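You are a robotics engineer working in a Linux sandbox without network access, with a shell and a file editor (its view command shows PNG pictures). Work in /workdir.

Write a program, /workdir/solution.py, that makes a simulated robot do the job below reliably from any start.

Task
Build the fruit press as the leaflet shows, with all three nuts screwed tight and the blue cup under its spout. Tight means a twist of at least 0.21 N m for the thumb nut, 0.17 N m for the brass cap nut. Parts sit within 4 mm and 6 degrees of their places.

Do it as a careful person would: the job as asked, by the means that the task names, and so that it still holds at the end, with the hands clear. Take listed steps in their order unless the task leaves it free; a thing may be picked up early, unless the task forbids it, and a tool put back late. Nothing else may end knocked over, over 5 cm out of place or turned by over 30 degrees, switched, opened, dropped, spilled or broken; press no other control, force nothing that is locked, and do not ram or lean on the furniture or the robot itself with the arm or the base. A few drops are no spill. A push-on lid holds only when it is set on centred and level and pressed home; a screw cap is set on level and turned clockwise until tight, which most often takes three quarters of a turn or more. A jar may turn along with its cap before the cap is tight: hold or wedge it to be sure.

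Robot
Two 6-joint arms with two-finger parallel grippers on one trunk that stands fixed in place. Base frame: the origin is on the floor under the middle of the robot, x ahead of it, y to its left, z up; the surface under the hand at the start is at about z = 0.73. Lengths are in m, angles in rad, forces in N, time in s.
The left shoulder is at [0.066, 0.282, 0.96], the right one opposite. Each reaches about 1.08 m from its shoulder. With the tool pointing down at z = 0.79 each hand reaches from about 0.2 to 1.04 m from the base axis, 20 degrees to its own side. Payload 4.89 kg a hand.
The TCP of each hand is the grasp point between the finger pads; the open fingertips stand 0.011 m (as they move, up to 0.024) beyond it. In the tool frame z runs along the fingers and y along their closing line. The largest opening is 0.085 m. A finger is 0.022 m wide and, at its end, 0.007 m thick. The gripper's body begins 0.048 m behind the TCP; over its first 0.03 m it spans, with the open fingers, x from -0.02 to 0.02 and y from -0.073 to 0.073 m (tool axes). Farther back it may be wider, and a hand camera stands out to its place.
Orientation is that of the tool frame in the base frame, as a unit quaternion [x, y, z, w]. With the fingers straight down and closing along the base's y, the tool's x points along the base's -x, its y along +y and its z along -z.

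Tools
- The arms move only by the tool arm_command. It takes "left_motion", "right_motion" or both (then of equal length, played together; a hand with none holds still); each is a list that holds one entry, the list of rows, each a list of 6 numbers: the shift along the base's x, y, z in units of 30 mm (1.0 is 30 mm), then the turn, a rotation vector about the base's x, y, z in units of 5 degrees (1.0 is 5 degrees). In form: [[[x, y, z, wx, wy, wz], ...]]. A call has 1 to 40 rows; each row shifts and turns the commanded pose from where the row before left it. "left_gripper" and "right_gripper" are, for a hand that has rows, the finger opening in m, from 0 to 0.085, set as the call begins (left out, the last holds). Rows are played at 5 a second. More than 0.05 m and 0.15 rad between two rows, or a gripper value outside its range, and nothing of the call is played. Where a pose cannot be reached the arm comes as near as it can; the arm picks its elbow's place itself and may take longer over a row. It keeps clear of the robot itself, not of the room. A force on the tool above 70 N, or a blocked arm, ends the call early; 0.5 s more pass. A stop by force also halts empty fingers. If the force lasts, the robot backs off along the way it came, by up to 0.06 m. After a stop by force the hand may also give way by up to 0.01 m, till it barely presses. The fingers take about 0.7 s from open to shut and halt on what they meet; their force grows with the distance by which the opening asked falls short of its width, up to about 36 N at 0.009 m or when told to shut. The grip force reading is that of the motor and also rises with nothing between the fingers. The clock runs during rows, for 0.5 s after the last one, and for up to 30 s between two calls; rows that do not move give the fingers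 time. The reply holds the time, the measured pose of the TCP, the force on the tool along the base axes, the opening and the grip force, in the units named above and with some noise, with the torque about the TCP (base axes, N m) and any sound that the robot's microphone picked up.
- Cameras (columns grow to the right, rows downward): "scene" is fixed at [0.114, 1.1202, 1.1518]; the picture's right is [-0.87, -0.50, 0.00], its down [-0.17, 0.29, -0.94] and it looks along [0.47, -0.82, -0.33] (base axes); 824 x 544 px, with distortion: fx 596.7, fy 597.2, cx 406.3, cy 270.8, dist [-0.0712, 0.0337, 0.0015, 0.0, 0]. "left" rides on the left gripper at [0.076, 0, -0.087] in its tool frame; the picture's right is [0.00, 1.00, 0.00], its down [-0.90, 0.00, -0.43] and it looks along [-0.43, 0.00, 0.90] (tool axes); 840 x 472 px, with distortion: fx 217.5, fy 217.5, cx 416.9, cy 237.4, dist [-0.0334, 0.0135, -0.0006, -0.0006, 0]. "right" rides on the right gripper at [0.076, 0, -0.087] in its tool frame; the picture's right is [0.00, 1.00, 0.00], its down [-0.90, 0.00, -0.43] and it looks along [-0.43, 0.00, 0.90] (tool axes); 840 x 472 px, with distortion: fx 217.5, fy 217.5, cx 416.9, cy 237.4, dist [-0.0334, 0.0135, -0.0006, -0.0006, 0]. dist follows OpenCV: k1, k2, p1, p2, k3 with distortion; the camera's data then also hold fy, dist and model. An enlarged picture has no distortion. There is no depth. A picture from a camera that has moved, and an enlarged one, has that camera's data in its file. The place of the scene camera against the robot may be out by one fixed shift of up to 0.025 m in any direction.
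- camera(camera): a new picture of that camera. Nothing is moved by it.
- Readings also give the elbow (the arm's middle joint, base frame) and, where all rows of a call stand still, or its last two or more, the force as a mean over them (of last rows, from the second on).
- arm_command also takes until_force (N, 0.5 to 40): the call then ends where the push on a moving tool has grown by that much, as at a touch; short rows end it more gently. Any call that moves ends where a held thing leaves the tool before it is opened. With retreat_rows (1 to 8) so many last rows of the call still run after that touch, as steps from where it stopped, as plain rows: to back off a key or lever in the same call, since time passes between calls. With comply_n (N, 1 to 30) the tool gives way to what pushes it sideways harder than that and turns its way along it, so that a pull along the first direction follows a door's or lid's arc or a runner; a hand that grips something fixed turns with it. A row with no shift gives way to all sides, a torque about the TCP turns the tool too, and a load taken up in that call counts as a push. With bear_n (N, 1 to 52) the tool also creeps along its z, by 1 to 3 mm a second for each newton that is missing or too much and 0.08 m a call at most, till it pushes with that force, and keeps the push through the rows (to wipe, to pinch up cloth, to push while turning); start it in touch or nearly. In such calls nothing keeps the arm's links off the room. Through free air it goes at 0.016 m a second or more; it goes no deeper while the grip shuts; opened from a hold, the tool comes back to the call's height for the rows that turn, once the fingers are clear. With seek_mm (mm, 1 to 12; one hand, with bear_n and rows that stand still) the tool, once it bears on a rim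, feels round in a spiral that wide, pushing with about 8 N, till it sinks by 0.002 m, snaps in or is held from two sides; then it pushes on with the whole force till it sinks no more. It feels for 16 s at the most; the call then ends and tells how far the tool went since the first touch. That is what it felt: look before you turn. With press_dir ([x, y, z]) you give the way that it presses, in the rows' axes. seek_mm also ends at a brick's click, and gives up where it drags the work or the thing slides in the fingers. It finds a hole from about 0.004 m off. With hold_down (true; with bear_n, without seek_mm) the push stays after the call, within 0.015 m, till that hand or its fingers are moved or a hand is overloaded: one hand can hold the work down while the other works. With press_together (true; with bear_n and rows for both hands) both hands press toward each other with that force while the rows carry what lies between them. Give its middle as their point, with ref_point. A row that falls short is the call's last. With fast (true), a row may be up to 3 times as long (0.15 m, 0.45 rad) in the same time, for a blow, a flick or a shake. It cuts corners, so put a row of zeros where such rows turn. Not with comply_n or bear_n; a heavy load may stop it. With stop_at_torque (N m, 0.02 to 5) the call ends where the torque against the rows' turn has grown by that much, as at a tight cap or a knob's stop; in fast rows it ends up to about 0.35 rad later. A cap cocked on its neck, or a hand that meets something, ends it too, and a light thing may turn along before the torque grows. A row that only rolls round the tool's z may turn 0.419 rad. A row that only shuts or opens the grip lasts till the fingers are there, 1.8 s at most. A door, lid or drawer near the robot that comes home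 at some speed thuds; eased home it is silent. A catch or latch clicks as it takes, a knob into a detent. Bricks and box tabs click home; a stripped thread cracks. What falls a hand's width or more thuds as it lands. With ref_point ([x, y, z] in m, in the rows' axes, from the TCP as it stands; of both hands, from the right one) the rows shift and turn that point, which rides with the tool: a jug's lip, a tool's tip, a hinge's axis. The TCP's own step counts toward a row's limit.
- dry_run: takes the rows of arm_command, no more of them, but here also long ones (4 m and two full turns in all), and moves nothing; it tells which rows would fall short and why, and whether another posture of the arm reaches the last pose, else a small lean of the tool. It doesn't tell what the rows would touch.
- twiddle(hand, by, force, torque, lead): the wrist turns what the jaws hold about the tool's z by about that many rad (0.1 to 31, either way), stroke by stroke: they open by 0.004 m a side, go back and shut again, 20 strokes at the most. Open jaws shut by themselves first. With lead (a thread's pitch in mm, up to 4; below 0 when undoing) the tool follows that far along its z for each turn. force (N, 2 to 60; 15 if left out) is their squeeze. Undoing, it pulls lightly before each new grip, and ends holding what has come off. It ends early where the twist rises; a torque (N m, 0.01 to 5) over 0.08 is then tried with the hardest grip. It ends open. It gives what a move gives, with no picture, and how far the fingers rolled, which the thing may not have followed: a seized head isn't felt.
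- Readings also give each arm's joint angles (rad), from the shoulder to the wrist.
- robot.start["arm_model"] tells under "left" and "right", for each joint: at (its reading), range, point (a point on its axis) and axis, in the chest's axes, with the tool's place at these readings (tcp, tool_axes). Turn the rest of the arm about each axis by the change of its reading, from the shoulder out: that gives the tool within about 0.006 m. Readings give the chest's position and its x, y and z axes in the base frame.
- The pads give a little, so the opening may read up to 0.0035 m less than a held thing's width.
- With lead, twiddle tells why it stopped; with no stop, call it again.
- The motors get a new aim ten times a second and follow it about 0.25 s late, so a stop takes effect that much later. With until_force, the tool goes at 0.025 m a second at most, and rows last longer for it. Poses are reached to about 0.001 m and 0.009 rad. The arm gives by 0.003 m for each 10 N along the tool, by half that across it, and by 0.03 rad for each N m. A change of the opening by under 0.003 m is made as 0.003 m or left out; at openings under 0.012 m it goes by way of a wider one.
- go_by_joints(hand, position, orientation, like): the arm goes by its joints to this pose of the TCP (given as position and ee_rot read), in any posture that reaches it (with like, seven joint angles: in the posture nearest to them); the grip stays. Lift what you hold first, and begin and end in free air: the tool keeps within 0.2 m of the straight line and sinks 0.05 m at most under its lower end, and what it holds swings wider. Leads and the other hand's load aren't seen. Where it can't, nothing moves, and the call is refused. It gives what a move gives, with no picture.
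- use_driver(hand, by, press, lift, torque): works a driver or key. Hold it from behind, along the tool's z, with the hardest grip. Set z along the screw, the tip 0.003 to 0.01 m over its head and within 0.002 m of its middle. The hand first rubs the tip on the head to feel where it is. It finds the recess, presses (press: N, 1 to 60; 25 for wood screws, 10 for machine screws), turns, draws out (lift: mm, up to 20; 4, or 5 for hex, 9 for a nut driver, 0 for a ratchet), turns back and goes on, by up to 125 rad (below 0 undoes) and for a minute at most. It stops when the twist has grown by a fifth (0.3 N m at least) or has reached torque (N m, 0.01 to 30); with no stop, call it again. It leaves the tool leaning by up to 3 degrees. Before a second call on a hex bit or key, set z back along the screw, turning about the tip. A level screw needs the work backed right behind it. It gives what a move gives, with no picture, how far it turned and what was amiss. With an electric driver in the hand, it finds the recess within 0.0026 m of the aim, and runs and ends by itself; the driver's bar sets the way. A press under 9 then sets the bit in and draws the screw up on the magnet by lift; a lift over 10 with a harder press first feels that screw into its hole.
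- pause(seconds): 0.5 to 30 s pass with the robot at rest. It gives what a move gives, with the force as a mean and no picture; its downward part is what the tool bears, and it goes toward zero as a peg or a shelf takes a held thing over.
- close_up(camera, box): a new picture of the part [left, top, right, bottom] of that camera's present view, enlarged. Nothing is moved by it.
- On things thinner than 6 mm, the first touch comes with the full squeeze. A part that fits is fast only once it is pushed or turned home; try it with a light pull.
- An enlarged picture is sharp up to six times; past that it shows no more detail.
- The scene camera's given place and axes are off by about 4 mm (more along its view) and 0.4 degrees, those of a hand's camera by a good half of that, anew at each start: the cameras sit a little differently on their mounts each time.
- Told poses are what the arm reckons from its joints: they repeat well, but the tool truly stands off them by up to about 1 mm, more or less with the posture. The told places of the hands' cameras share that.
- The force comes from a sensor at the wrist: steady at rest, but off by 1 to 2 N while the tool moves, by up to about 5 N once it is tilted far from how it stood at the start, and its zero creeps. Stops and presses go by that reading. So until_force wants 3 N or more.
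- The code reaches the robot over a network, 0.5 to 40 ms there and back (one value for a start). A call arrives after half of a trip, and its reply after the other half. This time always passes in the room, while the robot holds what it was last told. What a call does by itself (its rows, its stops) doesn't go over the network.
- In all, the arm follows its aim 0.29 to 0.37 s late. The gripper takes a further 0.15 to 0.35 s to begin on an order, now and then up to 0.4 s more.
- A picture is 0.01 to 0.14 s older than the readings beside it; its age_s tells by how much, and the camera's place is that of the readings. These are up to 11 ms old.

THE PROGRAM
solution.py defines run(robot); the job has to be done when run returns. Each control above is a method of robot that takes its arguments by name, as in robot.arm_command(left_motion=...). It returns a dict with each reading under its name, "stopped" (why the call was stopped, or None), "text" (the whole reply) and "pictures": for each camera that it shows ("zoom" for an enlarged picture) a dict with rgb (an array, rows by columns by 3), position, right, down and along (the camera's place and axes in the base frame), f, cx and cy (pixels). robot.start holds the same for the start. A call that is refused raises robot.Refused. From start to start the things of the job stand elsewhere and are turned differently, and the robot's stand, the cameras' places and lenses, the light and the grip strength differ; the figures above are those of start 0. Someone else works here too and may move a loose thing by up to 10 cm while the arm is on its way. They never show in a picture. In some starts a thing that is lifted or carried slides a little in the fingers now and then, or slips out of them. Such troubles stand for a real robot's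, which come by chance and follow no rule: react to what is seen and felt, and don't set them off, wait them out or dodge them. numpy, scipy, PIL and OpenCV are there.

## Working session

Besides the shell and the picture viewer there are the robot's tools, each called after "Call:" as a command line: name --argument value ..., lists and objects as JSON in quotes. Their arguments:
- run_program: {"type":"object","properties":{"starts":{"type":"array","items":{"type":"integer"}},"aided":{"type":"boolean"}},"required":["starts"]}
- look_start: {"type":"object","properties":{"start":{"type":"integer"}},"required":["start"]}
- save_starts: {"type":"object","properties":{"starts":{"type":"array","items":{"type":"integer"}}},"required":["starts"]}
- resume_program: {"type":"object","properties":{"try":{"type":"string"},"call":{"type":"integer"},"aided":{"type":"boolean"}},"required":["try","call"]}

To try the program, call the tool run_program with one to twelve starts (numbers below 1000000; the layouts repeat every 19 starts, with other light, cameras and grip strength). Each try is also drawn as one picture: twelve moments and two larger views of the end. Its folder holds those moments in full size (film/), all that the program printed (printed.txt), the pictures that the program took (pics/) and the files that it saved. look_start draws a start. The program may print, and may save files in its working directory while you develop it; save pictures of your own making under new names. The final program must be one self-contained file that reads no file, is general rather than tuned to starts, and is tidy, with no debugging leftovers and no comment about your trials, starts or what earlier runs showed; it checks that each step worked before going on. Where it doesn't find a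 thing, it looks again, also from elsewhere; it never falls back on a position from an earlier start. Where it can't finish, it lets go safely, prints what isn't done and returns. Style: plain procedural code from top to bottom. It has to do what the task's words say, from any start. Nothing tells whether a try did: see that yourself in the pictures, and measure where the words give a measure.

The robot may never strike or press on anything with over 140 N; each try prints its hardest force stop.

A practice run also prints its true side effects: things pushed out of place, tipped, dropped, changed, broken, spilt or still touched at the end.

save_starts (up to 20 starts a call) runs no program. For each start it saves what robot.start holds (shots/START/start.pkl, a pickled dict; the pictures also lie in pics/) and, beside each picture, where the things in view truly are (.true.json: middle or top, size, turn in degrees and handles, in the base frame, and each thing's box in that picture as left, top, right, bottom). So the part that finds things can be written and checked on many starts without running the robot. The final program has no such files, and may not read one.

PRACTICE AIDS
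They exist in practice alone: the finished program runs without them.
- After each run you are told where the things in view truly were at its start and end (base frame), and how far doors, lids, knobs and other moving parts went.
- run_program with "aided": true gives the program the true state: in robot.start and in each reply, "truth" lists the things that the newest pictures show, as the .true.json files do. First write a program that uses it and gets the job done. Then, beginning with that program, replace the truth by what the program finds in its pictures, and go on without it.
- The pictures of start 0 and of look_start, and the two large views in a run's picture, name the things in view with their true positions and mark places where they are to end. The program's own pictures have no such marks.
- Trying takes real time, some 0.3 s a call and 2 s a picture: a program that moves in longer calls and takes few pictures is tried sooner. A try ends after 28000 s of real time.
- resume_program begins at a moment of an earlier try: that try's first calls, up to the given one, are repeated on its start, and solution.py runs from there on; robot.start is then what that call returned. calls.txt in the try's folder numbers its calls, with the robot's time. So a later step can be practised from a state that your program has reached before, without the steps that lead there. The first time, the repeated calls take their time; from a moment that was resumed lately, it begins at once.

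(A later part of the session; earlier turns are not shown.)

Call:
run_program --starts '[77,59,62,63,66,57,68,71,73,60,65,69]'

```text
start 77: the program ran to its end; ended at 1553 s after 599 calls; force stops 0; side effects: none; picture: runs/044_start77/film.png
truly, at the start (base frame, m): fruit press stand middle [0.671, 0.154, 0.846], turned -92.0 degrees; tasting cup middle [0.515, 0.35, 0.762], turned -90.0 degrees; juice pan middle [0.712, 0.533, 0.746], turned -90.0 degrees; basket floor middle [0.542, 0.553, 0.745], turned -90.0 degrees; wooden stave middle [0.521, -0.053, 0.779], turned -94.0 degrees; wooden stave middle [0.518, -0.109, 0.779], turned -94.0 degrees; wooden stave middle [0.514, -0.165, 0.779], turned -94.0 degrees; wooden stave middle [0.51, -0.221, 0.779], turned -94.0 degrees; wooden stave middle [0.507, -0.277, 0.779], turned -94.0 degrees; wooden stave middle [0.591, -0.058, 0.779], turned -94.0 degrees; wooden stave middle [0.588, -0.113, 0.779], turned -94.0 degrees; wooden stave middle [0.584, -0.169, 0.779], turned -94.0 degrees; wooden stave middle [0.58, -0.225, 0.779], turned -94.0 degrees; wooden stave middle [0.577, -0.281, 0.779], turned -94.0 degrees; basket hoop middle [0.615, 0.377, 0.745], turned -90.0 degrees; press plunger middle [0.757, 0.37, 0.78], turned -90.0 degrees
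truly, at the end (base frame, m): fruit press stand middle [0.671, 0.154, 0.846], turned -92.0 degrees; tasting cup middle [0.546, 0.159, 0.757], turned -105.0 degrees; juice pan middle [0.651, 0.154, 0.811], turned -92.0 degrees; basket floor middle [0.673, 0.154, 0.814], turned 160.0 degrees; wooden stave middle [0.724, 0.152, 0.853], turned -92.0 degrees; wooden stave middle [0.712, 0.123, 0.853], turned 51.0 degrees; wooden stave middle [0.687, 0.106, 0.853], turned 15.0 degrees; wooden stave middle [0.659, 0.202, 0.853], turned 16.0 degrees; wooden stave middle [0.633, 0.184, 0.853], turned 54.0 degrees; wooden stave middle [0.714, 0.181, 0.853], turned -56.0 degrees; wooden stave middle [0.69, 0.201, 0.853], turned -20.0 degrees; wooden stave middle [0.656, 0.107, 0.853], turned -21.0 degrees; wooden stave middle [0.632, 0.126, 0.853], turned -56.0 degrees; wooden stave middle [0.624, 0.156, 0.853], turned -92.0 degrees; basket hoop middle [0.675, 0.154, 0.891], turned -165.0 degrees; press plunger middle [0.672, 0.153, 0.87], turned -117.0 degrees
Setback: the cap nut is not where it should be.

start 59: the program ran to its end; ended at 1495 s after 586 calls; force stops 0; side effects: none; picture: runs/044_start59/film.png
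truly, at the start (base frame, m): fruit press stand middle [0.669, 0.248, 0.846], turned 19.0 degrees; tasting cup middle [0.513, 0.47, 0.762], turned -86.0 degrees; juice pan middle [0.697, 0.667, 0.746], turned -86.0 degrees; basket floor middle [0.526, 0.675, 0.745], turned -86.0 degrees; wooden stave middle [0.52, 0.047, 0.779], turned -90.0 degrees; wooden stave middle [0.52, -0.009, 0.779], turned -90.0 degrees; wooden stave middle [0.52, -0.065, 0.779], turned -90.0 degrees; wooden stave middle [0.52, -0.121, 0.779], turned -90.0 degrees; wooden stave middle [0.52, -0.177, 0.779], turned -90.0 degrees; wooden stave middle [0.59, 0.047, 0.779], turned -90.0 degrees; wooden stave middle [0.59, -0.009, 0.779], turned -90.0 degrees; wooden stave middle [0.59, -0.065, 0.779], turned -90.0 degrees; wooden stave middle [0.59, -0.121, 0.779], turned -90.0 degrees; wooden stave middle [0.59, -0.177, 0.779], turned -90.0 degrees; basket hoop middle [0.611, 0.504, 0.745], turned -86.0 degrees; press plunger middle [0.753, 0.507, 0.78], turned -86.0 degrees
truly, at the end (base frame, m): fruit press stand middle [0.669, 0.248, 0.846], turned 18.0 degrees; tasting cup middle [0.709, 0.13, 0.757], turned 173.0 degrees; juice pan middle [0.676, 0.227, 0.811], turned 18.0 degrees; basket floor middle [0.67, 0.247, 0.814], turned -91.0 degrees; wooden stave middle [0.656, 0.294, 0.853], turned 17.0 degrees; wooden stave middle [0.686, 0.294, 0.853], turned -19.0 degrees; wooden stave middle [0.711, 0.275, 0.853], turned -55.0 degrees; wooden stave middle [0.629, 0.217, 0.853], turned -55.0 degrees; wooden stave middle [0.655, 0.2, 0.853], turned -18.0 degrees; wooden stave middle [0.63, 0.276, 0.853], turned 53.0 degrees; wooden stave middle [0.62, 0.247, 0.853], turned -91.0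 degrees; wooden stave middle [0.72, 0.246, 0.853], turned -91.0 degrees; wooden stave middle [0.71, 0.217, 0.853], turned 53.0 degrees; wooden stave middle [0.684, 0.2, 0.853], turned 17.0 degrees; basket hoop middle [0.669, 0.248, 0.891], turned -121.0 degrees; press plunger middle [0.671, 0.248, 0.87], turned -97.0 degrees
Setback: the floor is not where it should be.

start 62: the program ran to its end; ended at 1427 s after 548 calls; force stops 0; side effects: none; picture: runs/044_start62/film.png
truly, at the start (base frame, m): fruit press stand middle [0.615, 0.25, 0.846], turned -90.0 degrees; tasting cup middle [0.449, 0.484, 0.762], turned -106.0 degrees; juice pan middle [0.645, 0.664, 0.746], turned -85.0 degrees; basket floor middle [0.474, 0.671, 0.745], turned -85.0 degrees; wooden stave middle [0.471, 0.043, 0.779], turned -93.0 degrees; wooden stave middle [0.469, -0.013, 0.779], turned -93.0 degrees; wooden stave middle [0.466, -0.069, 0.779], turned -93.0 degrees; wooden stave middle [0.463, -0.125, 0.779], turned -93.0 degrees; wooden stave middle [0.461, -0.181, 0.779], turned -93.0 degrees; wooden stave middle [0.541, 0.039, 0.779], turned -93.0 degrees; wooden stave middle [0.538, -0.017, 0.779], turned -93.0 degrees; wooden stave middle [0.536, -0.072, 0.779], turned -93.0 degrees; wooden stave middle [0.533, -0.128, 0.779], turned -93.0 degrees; wooden stave middle [0.531, -0.184, 0.779], turned -93.0 degrees; basket hoop middle [0.561, 0.501, 0.745], turned -85.0 degrees; press plunger middle [0.699, 0.494, 0.78], turned 31.0 degrees
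truly, at the end (base frame, m): fruit press stand middle [0.615, 0.25, 0.846], turned -90.0 degrees; tasting cup middle [0.49, 0.251, 0.757], turned -136.0 degrees; juice pan middle [0.593, 0.25, 0.811], turned -90.0 degrees; basket floor middle [0.614, 0.249, 0.814], turned 162.0 degrees; wooden stave middle [0.663, 0.249, 0.853], turned -90.0 degrees; wooden stave middle [0.654, 0.22, 0.853], turned 54.0 degrees; wooden stave middle [0.629, 0.202, 0.853], turned 17.0 degrees; wooden stave middle [0.598, 0.296, 0.853], turned 18.0 degrees; wooden stave middle [0.573, 0.278, 0.853], turned 54.0 degrees; wooden stave middle [0.654, 0.278, 0.853], turned -54.0 degrees; wooden stave middle [0.629, 0.296, 0.853], turned -18.0 degrees; wooden stave middle [0.598, 0.202, 0.853], turned -18.0 degrees; wooden stave middle [0.574, 0.22, 0.853], turned -53.0 degrees; wooden stave middle [0.564, 0.249, 0.853], turned -89.0 degrees; basket hoop middle [0.615, 0.25, 0.891], turned -153.0 degrees; press plunger middle [0.617, 0.25, 0.87], turned 16.0 degrees
Setback: the handwheel needs another grip.

start 63: the program ran to its end; ended at 1108 s after 513 calls; force stops 0; side effects: none; picture: runs/044_start63/film.png
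truly, at the start (base frame, m): fruit press stand middle [0.615, 0.201, 0.846], turned -90.0 degrees; tasting cup middle [0.447, 0.489, 0.762], turned 84.0 degrees; juice pan middle [0.662, 0.583, 0.746], turned -90.0 degrees; basket floor middle [0.492, 0.603, 0.745], turned -90.0 degrees; wooden stave middle [0.471, -0.031, 0.779], turned -93.0 degrees; wooden stave middle [0.468, -0.087, 0.779], turned -93.0 degrees; wooden stave middle [0.465, -0.143, 0.779], turned -93.0 degrees; wooden stave middle [0.462, -0.199, 0.779], turned -93.0 degrees; wooden stave middle [0.459, -0.255, 0.779], turned -93.0 degrees; wooden stave middle [0.541, -0.035, 0.779], turned -93.0 degrees; wooden stave middle [0.538, -0.091, 0.779], turned -93.0 degrees; wooden stave middle [0.535, -0.147, 0.779], turned -93.0 degrees; wooden stave middle [0.532, -0.203, 0.779], turned -93.0 degrees; wooden stave middle [0.529, -0.259, 0.779], turned -93.0 degrees; basket hoop middle [0.565, 0.427, 0.745], turned -90.0 degrees; press plunger middle [0.707, 0.42, 0.78], turned -90.0 degrees
truly, at the end (base frame, m): fruit press stand middle [0.615, 0.201, 0.846], turned -90.0 degrees; tasting cup middle [0.49, 0.201, 0.757], turned 54.0 degrees; juice pan middle [0.593, 0.202, 0.811], turned -91.0 degrees; basket floor middle [0.614, 0.201, 0.814], turned 160.0 degrees; wooden stave middle [0.664, 0.199, 0.853], turned -92.0 degrees; wooden stave middle [0.653, 0.17, 0.853], turned 52.0 degrees; wooden stave middle [0.627, 0.153, 0.853], turned 16.0 degrees; wooden stave middle [0.601, 0.25, 0.853], turned 15.0 degrees; wooden stave middle [0.579, 0.195, 0.866], turned -25.0 degrees; wooden stave middle [0.653, 0.228, 0.853], turned -56.0 degrees; wooden stave middle [0.632, 0.248, 0.853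], turned -21.0 degrees; wooden stave middle [0.613, 0.17, 0.829], turned -48.0 degrees; wooden stave middle [0.577, 0.235, 0.854], turned 52.0 degrees; wooden stave middle [0.561, 0.204, 0.853], turned -92.0 degrees; basket hoop middle [0.615, 0.201, 0.898], turned 166.0 degrees; press plunger middle [0.707, 0.42, 0.78], turned -90.0 degrees
Setback: the hoop is not where it should be.
Setback: the hoop is not in the fingers any more.
Setback: the hoop is nowhere to be seen.
Setback: the hoop does not go down to its place.
Setback: the hoop cannot be put back.
Setback: the hoop cannot be put back.
Setback: the hoop cannot be put back.
Setback: the hoop cannot be put back.
GIVEUP 13
Setback: the hoop cannot be put back.

start 66: the program ran to its end; ended at 1463 s after 552 calls; force stops 0; side effects: none; picture: runs/044_start66/film.png
truly, at the start (base frame, m): fruit press stand middle [0.504, 0.317, 0.846], turned 166.0 degrees; tasting cup middle [0.349, 0.565, 0.762], turned 172.0 degrees; juice pan middle [0.562, 0.683, 0.746], turned -90.0 degrees; basket floor middle [0.392, 0.703, 0.745], turned -90.0 degrees; wooden stave middle [0.369, 0.099, 0.779], turned -92.0 degrees; wooden stave middle [0.367, 0.043, 0.779], turned -92.0 degrees; wooden stave middle [0.365, -0.013, 0.779], turned -92.0 degrees; wooden stave middle [0.362, -0.069, 0.779], turned -92.0 degrees; wooden stave middle [0.36, -0.125, 0.779], turned -92.0 degrees; wooden stave middle [0.439, 0.096, 0.779], turned -92.0 degrees; wooden stave middle [0.437, 0.04, 0.779], turned -92.0 degrees; wooden stave middle [0.435, -0.016, 0.779], turned -92.0 degrees; wooden stave middle [0.432, -0.072, 0.779], turned -92.0 degrees; wooden stave middle [0.43, -0.128, 0.779],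 turned -92.0 degrees; basket hoop middle [0.465, 0.527, 0.745], turned -90.0 degrees; press plunger middle [0.607, 0.52, 0.78], turned -90.0 degrees
truly, at the end (base frame, m): fruit press stand middle [0.501, 0.305, 0.846], turned 166.0 degrees; tasting cup middle [0.532, 0.426, 0.757], turned -157.0 degrees; juice pan middle [0.507, 0.325, 0.811], turned 166.0 degrees; basket floor middle [0.503, 0.305, 0.814], turned -158.0 degrees; wooden stave middle [0.491, 0.257, 0.853], turned -16.0 degrees; wooden stave middle [0.465, 0.272, 0.853], turned -51.0 degrees; wooden stave middle [0.453, 0.301, 0.853], turned -86.0 degrees; wooden stave middle [0.553, 0.308, 0.853], turned -86.0 degrees; wooden stave middle [0.485, 0.351, 0.853], turned 22.0 degrees; wooden stave middle [0.522, 0.258, 0.853], turned 22.0 degrees; wooden stave middle [0.546, 0.278, 0.853], turned 57.0 degrees; wooden stave middle [0.461, 0.332, 0.853], turned 58.0 degrees; wooden stave middle [0.541, 0.337, 0.853], turned -50.0 degrees; wooden stave middle [0.515, 0.354, 0.853], turned -14.0 degrees; basket hoop middle [0.503, 0.305, 0.891], turned -118.0 degrees; press plunger middle [0.502, 0.305, 0.87], turned -119.0 degrees
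Setback: the plunger is not where it should be.

start 57: the program ran to its end; ended at 1481 s after 564 calls; force stops 0; side effects: none; picture: runs/044_start57/film.png
truly, at the start (base frame, m): fruit press stand middle [0.53, 0.254, 0.846], turned -170.0 degrees; tasting cup middle [0.414, 0.433, 0.762], turned -89.0 degrees; juice pan middle [0.608, 0.619, 0.746], turned -89.0 degrees; basket floor middle [0.437, 0.636, 0.745], turned -89.0 degrees; wooden stave middle [0.444, 0.071, 0.779], turned -99.0 degrees; wooden stave middle [0.435, 0.016, 0.779], turned -99.0 degrees; wooden stave middle [0.425, -0.04, 0.779], turned -99.0 degrees; wooden stave middle [0.416, -0.095, 0.779], turned -99.0 degrees; wooden stave middle [0.407, -0.15, 0.779], turned -99.0 degrees; wooden stave middle [0.513, 0.059, 0.779], turned -99.0 degrees; wooden stave middle [0.504, 0.004, 0.779], turned -99.0 degrees; wooden stave middle [0.494, -0.051, 0.779], turned -99.0 degrees; wooden stave middle [0.485, -0.106, 0.779], turned -99.0 degrees; wooden stave middle [0.476, -0.162, 0.779], turned -99.0 degrees; basket hoop middle [0.513, 0.462, 0.745], turned -89.0 degrees; press plunger middle [0.655, 0.457, 0.78], turned -89.0 degrees
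truly, at the end (base frame, m): fruit press stand middle [0.533, 0.235, 0.846], turned -170.0 degrees; tasting cup middle [0.511, 0.358, 0.757], turned 161.0 degrees; juice pan middle [0.53, 0.256, 0.811], turned -170.0 degrees; basket floor middle [0.534, 0.234, 0.814], turned -134.0 degrees; wooden stave middle [0.543, 0.186, 0.853], turned 11.0 degrees; wooden stave middle [0.513, 0.189, 0.853], turned -26.0 degrees; wooden stave middle [0.491, 0.21, 0.853], turned -61.0 degrees; wooden stave middle [0.578, 0.258, 0.853], turned -63.0 degrees; wooden stave middle [0.556, 0.28, 0.853], turned -26.0 degrees; wooden stave middle [0.569, 0.201, 0.853], turned 47.0 degrees; wooden stave middle [0.583, 0.228, 0.853], turned 83.0 degrees; wooden stave middle [0.485, 0.24, 0.853], turned 83.0 degrees; wooden stave middle [0.499, 0.269, 0.853], turned 46.0 degrees; wooden stave middle [0.525, 0.284, 0.853], turned 10.0 degrees; basket hoop middle [0.532, 0.235, 0.891], turned -109.0 degrees; press plunger middle [0.532, 0.235, 0.87], turned -109.0 degrees
Setback: the stave is not in the fingers any more.

start 68: the program ran to its end; ended at 1434 s after 560 calls; force stops 0; side effects: none; picture: runs/044_start68/film.png
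truly, at the start (base frame, m): fruit press stand middle [0.544, 0.188, 0.846], turned -16.0 degrees; tasting cup middle [0.398, 0.485, 0.762], turned -119.0 degrees; juice pan middle [0.613, 0.586, 0.746], turned -92.0 degrees; basket floor middle [0.443, 0.612, 0.745], turned -92.0 degrees; wooden stave middle [0.42, -0.003, 0.779], turned -90.0 degrees; wooden stave middle [0.42, -0.059, 0.779], turned -90.0 degrees; wooden stave middle [0.42, -0.115, 0.779], turned -90.0 degrees; wooden stave middle [0.42, -0.171, 0.779], turned -90.0 degrees; wooden stave middle [0.42, -0.227, 0.779], turned -90.0 degrees; wooden stave middle [0.49, -0.003, 0.779], turned -90.0 degrees; wooden stave middle [0.49, -0.059, 0.779], turned -90.0 degrees; wooden stave middle [0.49, -0.115, 0.779], turned -90.0 degrees; wooden stave middle [0.49, -0.171, 0.779], turned -90.0 degrees; wooden stave middle [0.49, -0.227, 0.779], turned -90.0 degrees; basket hoop middle [0.51, 0.433, 0.745], turned -92.0 degrees; press plunger middle [0.661, 0.418, 0.78], turned 84.0 degrees
truly, at the end (base frame, m): fruit press stand middle [0.546, 0.196, 0.846], turned -17.0 degrees; tasting cup middle [0.51, 0.075, 0.757], turned 105.0 degrees; juice pan middle [0.54, 0.175, 0.811], turned -17.0 degrees; basket floor middle [0.546, 0.196, 0.814], turned -126.0 degrees; wooden stave middle [0.562, 0.244, 0.853], turned -18.0 degrees; wooden stave middle [0.587, 0.225, 0.853], turned -54.0 degrees; wooden stave middle [0.506, 0.225, 0.853], turned 54.0 degrees; wooden stave middle [0.587, 0.166, 0.853], turned 54.0 degrees; wooden stave middle [0.561, 0.148, 0.853], turned 18.0 degrees; wooden stave middle [0.531, 0.243, 0.853], turned 18.0 degrees; wooden stave middle [0.596, 0.196, 0.853], turned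 -90.0 degrees; wooden stave middle [0.496, 0.195, 0.853], turned -90.0 degrees; wooden stave middle [0.506, 0.166, 0.853], turned -53.0 degrees; wooden stave middle [0.531, 0.149, 0.853], turned -18.0 degrees; basket hoop middle [0.547, 0.197, 0.891], turned -125.0 degrees; press plunger middle [0.546, 0.196, 0.87], turned 53.0 degrees
Setback: the thumb nut needs another grip.

start 71: the program ran to its end; ended at 1129 s after 672 calls; force stops 0; side effects: none; picture: runs/044_start71/film.png
truly, at the start (base frame, m): fruit press stand middle [0.417, 0.189, 0.846], turned -3.0 degrees; tasting cup middle [0.351, 0.359, 0.762], turned -92.0 degrees; juice pan middle [0.555, 0.535, 0.746], turned -92.0 degrees; basket floor middle [0.385, 0.561, 0.745], turned -92.0 degrees; wooden stave middle [0.377, -0.027, 0.779], turned -91.0 degrees; wooden stave middle [0.376, -0.083, 0.779], turned -91.0 degrees; wooden stave middle [0.375, -0.139, 0.779], turned -91.0 degrees; wooden stave middle [0.374, -0.195, 0.779], turned -91.0 degrees; wooden stave middle [0.373, -0.251, 0.779], turned -91.0 degrees; wooden stave middle [0.447, -0.028, 0.779], turned -91.0 degrees; wooden stave middle [0.446, -0.084, 0.779], turned -91.0 degrees; wooden stave middle [0.445, -0.14, 0.779], turned -91.0 degrees; wooden stave middle [0.444, -0.196, 0.779], turned -91.0 degrees; wooden stave middle [0.443, -0.252, 0.779], turned -91.0 degrees; basket hoop middle [0.452, 0.382, 0.745], turned -92.0 degrees; press plunger middle [0.594, 0.37, 0.78], turned -92.0 degrees
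truly, at the end (base frame, m): fruit press stand middle [0.417, 0.189, 0.846], turned -3.0 degrees; tasting cup middle [0.409, 0.063, 0.757], turned 160.0 degrees; juice pan middle [0.416, 0.167, 0.811], turned -3.0 degrees; basket floor middle [0.417, 0.188, 0.814], turned -110.0 degrees; wooden stave middle [0.419, 0.237, 0.853], turned -1.0 degrees; wooden stave middle [0.389, 0.228, 0.853], turned 34.0 degrees; wooden stave middle [0.394, 0.212, 0.837], turned 174.0 degrees; wooden stave middle [0.464, 0.17, 0.853], turned 70.0 degrees; wooden stave middle [0.445, 0.146, 0.853], turned 34.0 degrees; wooden stave middle [0.448, 0.227, 0.853], turned -36.0 degrees; wooden stave middle [0.423, 0.191, 0.829], turned -84.0 degrees; wooden stave middle [0.372, 0.174, 0.853], turned -74.0 degrees; wooden stave middle [0.388, 0.15, 0.853], turned -38.0 degrees; wooden stave middle [0.423, 0.152, 0.869], turned 114.0 degrees; basket hoop middle [0.418, 0.187, 0.9], turned -152.0 degrees; press plunger middle [0.594, 0.37, 0.78], turned -92.0 degrees
Setback: the hoop has not come to rest in its place.
Setback: the hoop is not where it should be.
Setback: the hoop does not go down to its place.
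Setback: the hoop has not come to rest in its place.
Setback: the hoop is not where it should be.
Setback: the hoop is not where it should be.
Setback: the hoop has not come to rest in its place.
Setback: the hoop has not come to rest in its place.
GIVEUP 13

start 73: the program ran to its end; ended at 917 s after 373 calls; force stops 0; side effects: none; picture: runs/044_start73/film.png
truly, at the start (base frame, m): fruit press stand middle [0.543, 0.247, 0.846], turned 86.0 degrees; tasting cup middle [0.447, 0.468, 0.762], turned -90.0 degrees; juice pan middle [0.645, 0.65, 0.746], turned -90.0 degrees; basket floor middle [0.475, 0.671, 0.745], turned -90.0 degrees; wooden stave middle [0.47, 0.047, 0.779], turned -90.0 degrees; wooden stave middle [0.47, -0.009, 0.779], turned -90.0 degrees; wooden stave middle [0.47, -0.065, 0.779], turned -90.0 degrees; wooden stave middle [0.47, -0.121, 0.779], turned -90.0 degrees; wooden stave middle [0.47, -0.177, 0.779], turned -90.0 degrees; wooden stave middle [0.54, 0.047, 0.779], turned -90.0 degrees; wooden stave middle [0.54, -0.009, 0.779], turned -90.0 degrees; wooden stave middle [0.54, -0.065, 0.779], turned -90.0 degrees; wooden stave middle [0.54, -0.121, 0.779], turned -90.0 degrees; wooden stave middle [0.54, -0.177, 0.779], turned -90.0 degrees; basket hoop middle [0.547, 0.494, 0.745], turned -90.0 degrees; press plunger middle [0.689, 0.486, 0.78], turned -90.0 degrees
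truly, at the end (base frame, m): fruit press stand middle [0.543, 0.247, 0.846], turned 86.0 degrees; tasting cup middle [0.668, 0.238, 0.757], turned -124.0 degrees; juice pan middle [0.565, 0.245, 0.811], turned 86.0 degrees; basket floor middle [0.545, 0.246, 0.814], turned -58.0 degrees; wooden stave middle [0.495, 0.249, 0.853], turned -94.0 degrees; wooden stave middle [0.507, 0.279, 0.853], turned 50.0 degrees; wooden stave middle [0.533, 0.295, 0.853], turned 15.0 degrees; wooden stave middle [0.47, -0.121, 0.779], turned -90.0 degrees; wooden stave middle [0.47, -0.177, 0.779], turned -90.0 degrees; wooden stave middle [0.503, 0.22, 0.853], turned 122.0 degrees; wooden stave middle [0.539, -0.026, 0.787], turned -89.0 degrees; wooden stave middle [0.54, -0.068, 0.78], turned -90.0 degrees; wooden stave middle [0.54, -0.121, 0.779], turned -90.0 degrees; wooden stave middle [0.54, -0.177, 0.779], turned -90.0 degrees; basket hoop middle [0.547, 0.494, 0.745], turned -90.0 degrees; press plunger middle [0.689, 0.486, 0.78], turned -90.0 degrees
Setback: the floor is not in the fingers any more.
Setback: the stave does not go down to its place.
Setback: the stave is not in the fingers any more.
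Setback: there is no room to take up the fallen stave.
Setback: there is no room to take up the fallen stave.
Setback: there is no room to take up the fallen stave.
Setback: there is no room to take up the fallen stave.
Setback: there is no room to take up the fallen stave.
Setback: there is no room to take up the fallen stave.
Setback: there is no room to take up the fallen stave.
GIVEUP 7

start 60: the program ran to its end; ended at 1327 s after 510 calls; force stops 0; side effects: none; picture: runs/044_start60/film.png
truly, at the start (base frame, m): fruit press stand middle [0.455, 0.154, 0.846], turned 165.0 degrees; tasting cup middle [0.347, 0.357, 0.762], turned -93.0 degrees; juice pan middle [0.554, 0.528, 0.746], turned -93.0 degrees; basket floor middle [0.386, 0.558, 0.745], turned -93.0 degrees; wooden stave middle [0.364, -0.073, 0.779], turned -86.0 degrees; wooden stave middle [0.368, -0.129, 0.779], turned -86.0 degrees; wooden stave middle [0.372, -0.185, 0.779], turned -86.0 degrees; wooden stave middle [0.376, -0.241, 0.779], turned -86.0 degrees; wooden stave middle [0.38, -0.297, 0.779], turned -86.0 degrees; wooden stave middle [0.433, -0.068, 0.779], turned -86.0 degrees; wooden stave middle [0.437, -0.124, 0.779], turned -86.0 degrees; wooden stave middle [0.442, -0.18, 0.779], turned -86.0 degrees; wooden stave middle [0.446, -0.236, 0.779], turned -86.0 degrees; wooden stave middle [0.45, -0.292, 0.779], turned -86.0 degrees; basket hoop middle [0.448, 0.378, 0.745], turned -93.0 degrees; press plunger middle [0.59, 0.362, 0.78], turned -93.0 degrees
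truly, at the end (base frame, m): fruit press stand middle [0.455, 0.154, 0.846], turned 165.0 degrees; tasting cup middle [0.487, 0.275, 0.757], turned -33.0 degrees; juice pan middle [0.461, 0.174, 0.811], turned 165.0 degrees; basket floor middle [0.456, 0.153, 0.814], turned -160.0 degrees; wooden stave middle [0.442, 0.105, 0.853], turned -16.0 degrees; wooden stave middle [0.472, 0.106, 0.853], turned 20.0 degrees; wooden stave middle [0.496, 0.125, 0.853], turned 55.0 degrees; wooden stave middle [0.415, 0.181, 0.853], turned 56.0 degrees; wooden stave middle [0.439, 0.2, 0.853], turned 20.0 degrees; wooden stave middle [0.417, 0.122, 0.853], turned -53.0 degrees; wooden stave middle [0.406, 0.151, 0.853], turned -88.0 degrees; wooden stave middle [0.505, 0.154, 0.853], turned -90.0 degrees; wooden stave middle [0.495, 0.184, 0.853], turned -53.0 degrees; wooden stave middle [0.47, 0.201, 0.853], turned -16.0 degrees; basket hoop middle [0.454, 0.154, 0.891], turned -126.0 degrees; press plunger middle [0.455, 0.154, 0.87], turned -124.0 degrees

start 65: the program ran to its end; ended at 1318 s after 496 calls; force stops 0; side effects: none; picture: runs/044_start65/film.png
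truly, at the start (base frame, m): fruit press stand middle [0.503, 0.244, 0.846], turned 161.0 degrees; tasting cup middle [0.365, 0.45, 0.762], turned -90.0 degrees; juice pan middle [0.562, 0.633, 0.746], turned -90.0 degrees; basket floor middle [0.392, 0.653, 0.745], turned -90.0 degrees; wooden stave middle [0.38, 0.03, 0.779], turned -95.0 degrees; wooden stave middle [0.375, -0.026, 0.779], turned -95.0 degrees; wooden stave middle [0.371, -0.082, 0.779], turned -95.0 degrees; wooden stave middle [0.366, -0.138, 0.779], turned -95.0 degrees; wooden stave middle [0.362, -0.194, 0.779], turned -95.0 degrees; wooden stave middle [0.449, 0.024, 0.779], turned -95.0 degrees; wooden stave middle [0.445, -0.032, 0.779], turned -95.0 degrees; wooden stave middle [0.441, -0.087, 0.779], turned -95.0 degrees; wooden stave middle [0.436, -0.143, 0.779], turned -95.0 degrees; wooden stave middle [0.432, -0.199, 0.779], turned -95.0 degrees; basket hoop middle [0.465, 0.477, 0.745], turned -90.0 degrees; press plunger middle [0.607, 0.47, 0.78], turned -90.0 degrees
truly, at the end (base frame, m): fruit press stand middle [0.503, 0.244, 0.846], turned 161.0 degrees; tasting cup middle [0.543, 0.362, 0.757], turned -50.0 degrees; juice pan middle [0.511, 0.264, 0.811], turned 161.0 degrees; basket floor middle [0.503, 0.244, 0.814], turned -165.0 degrees; wooden stave middle [0.486, 0.197, 0.853], turned -21.0 degrees; wooden stave middle [0.462, 0.217, 0.853], turned -57.0 degrees; wooden stave middle [0.453, 0.246, 0.853], turned -93.0 degrees; wooden stave middle [0.464, 0.276, 0.853], turned 51.0 degrees; wooden stave middle [0.489, 0.293, 0.853], turned 17.0 degrees; wooden stave middle [0.517, 0.196, 0.853], turned 15.0 degrees; wooden stave middle [0.542, 0.212, 0.853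], turned 51.0 degrees; wooden stave middle [0.553, 0.242, 0.853], turned -93.0 degrees; wooden stave middle [0.545, 0.272, 0.853], turned -57.0 degrees; wooden stave middle [0.521, 0.292, 0.853], turned -21.0 degrees; basket hoop middle [0.504, 0.244, 0.891], turned -128.0 degrees; press plunger middle [0.504, 0.243, 0.87], turned -110.0 degrees

start 69: the program ran to its end; ended at 1425 s after 821 calls; force stops 0; side effects: none; picture: runs/044_start69/film.png
truly, at the start (base frame, m): fruit press stand middle [0.494, 0.249, 0.846], turned -86.0 degrees; tasting cup middle [0.358, 0.455, 0.762], turned -90.0 degrees; juice pan middle [0.554, 0.639, 0.746], turned -90.0 degrees; basket floor middle [0.384, 0.658, 0.745], turned -90.0 degrees; wooden stave middle [0.37, 0.047, 0.779], turned -90.0 degrees; wooden stave middle [0.37, -0.009, 0.779], turned -90.0 degrees; wooden stave middle [0.37, -0.065, 0.779], turned -90.0 degrees; wooden stave middle [0.37, -0.121, 0.779], turned -90.0 degrees; wooden stave middle [0.37, -0.177, 0.779], turned -90.0 degrees; wooden stave middle [0.44, 0.047, 0.779], turned -90.0 degrees; wooden stave middle [0.44, -0.009, 0.779], turned -90.0 degrees; wooden stave middle [0.44, -0.065, 0.779], turned -90.0 degrees; wooden stave middle [0.44, -0.121, 0.779], turned -90.0 degrees; wooden stave middle [0.44, -0.177, 0.779], turned -90.0 degrees; basket hoop middle [0.458, 0.483, 0.745], turned -90.0 degrees; press plunger middle [0.6, 0.476, 0.78], turned -90.0 degrees
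truly, at the end (base frame, m): fruit press stand middle [0.494, 0.249, 0.846], turned -86.0 degrees; tasting cup middle [0.37, 0.24, 0.757], turned -116.0 degrees; juice pan middle [0.473, 0.247, 0.811], turned -87.0 degrees; basket floor middle [0.495, 0.248, 0.814], turned 128.0 degrees; wooden stave middle [0.541, 0.251, 0.853], turned -88.0 degrees; wooden stave middle [0.532, 0.223, 0.853], turned 56.0 degrees; wooden stave middle [0.508, 0.297, 0.853], turned -16.0 degrees; wooden stave middle [0.504, 0.236, 0.829], turned -35.0 degrees; wooden stave middle [0.455, 0.217, 0.853], turned -52.0 degrees; wooden stave middle [0.532, 0.278, 0.853], turned -52.0 degrees; wooden stave middle [0.51, 0.205, 0.853], turned 20.0 degrees; wooden stave middle [0.477, 0.295, 0.853], turned 20.0 degrees; wooden stave middle [0.443, 0.282, 0.859], turned 56.0 degrees; wooden stave middle [0.444, 0.247, 0.853], turned -88.0 degrees; basket hoop middle [0.488, 0.253, 0.894], turned 151.0 degrees; press plunger middle [0.597, 0.477, 0.78], turned -155.0 degrees
Setback: the hoop is not where it should be.
Setback: the plunger does not go down to its place.
Setback: the plunger does not go down to its place.
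Setback: the plunger does not go down to its place.
Setback: the plunger does not go down to its place.
Setback: the plunger is not in the fingers any more.
Setback: the plunger does not go down to its place.
Setback: the plunger does not go down to its place.
Setback: the plunger does not go down to its place.
GIVEUP 14
```

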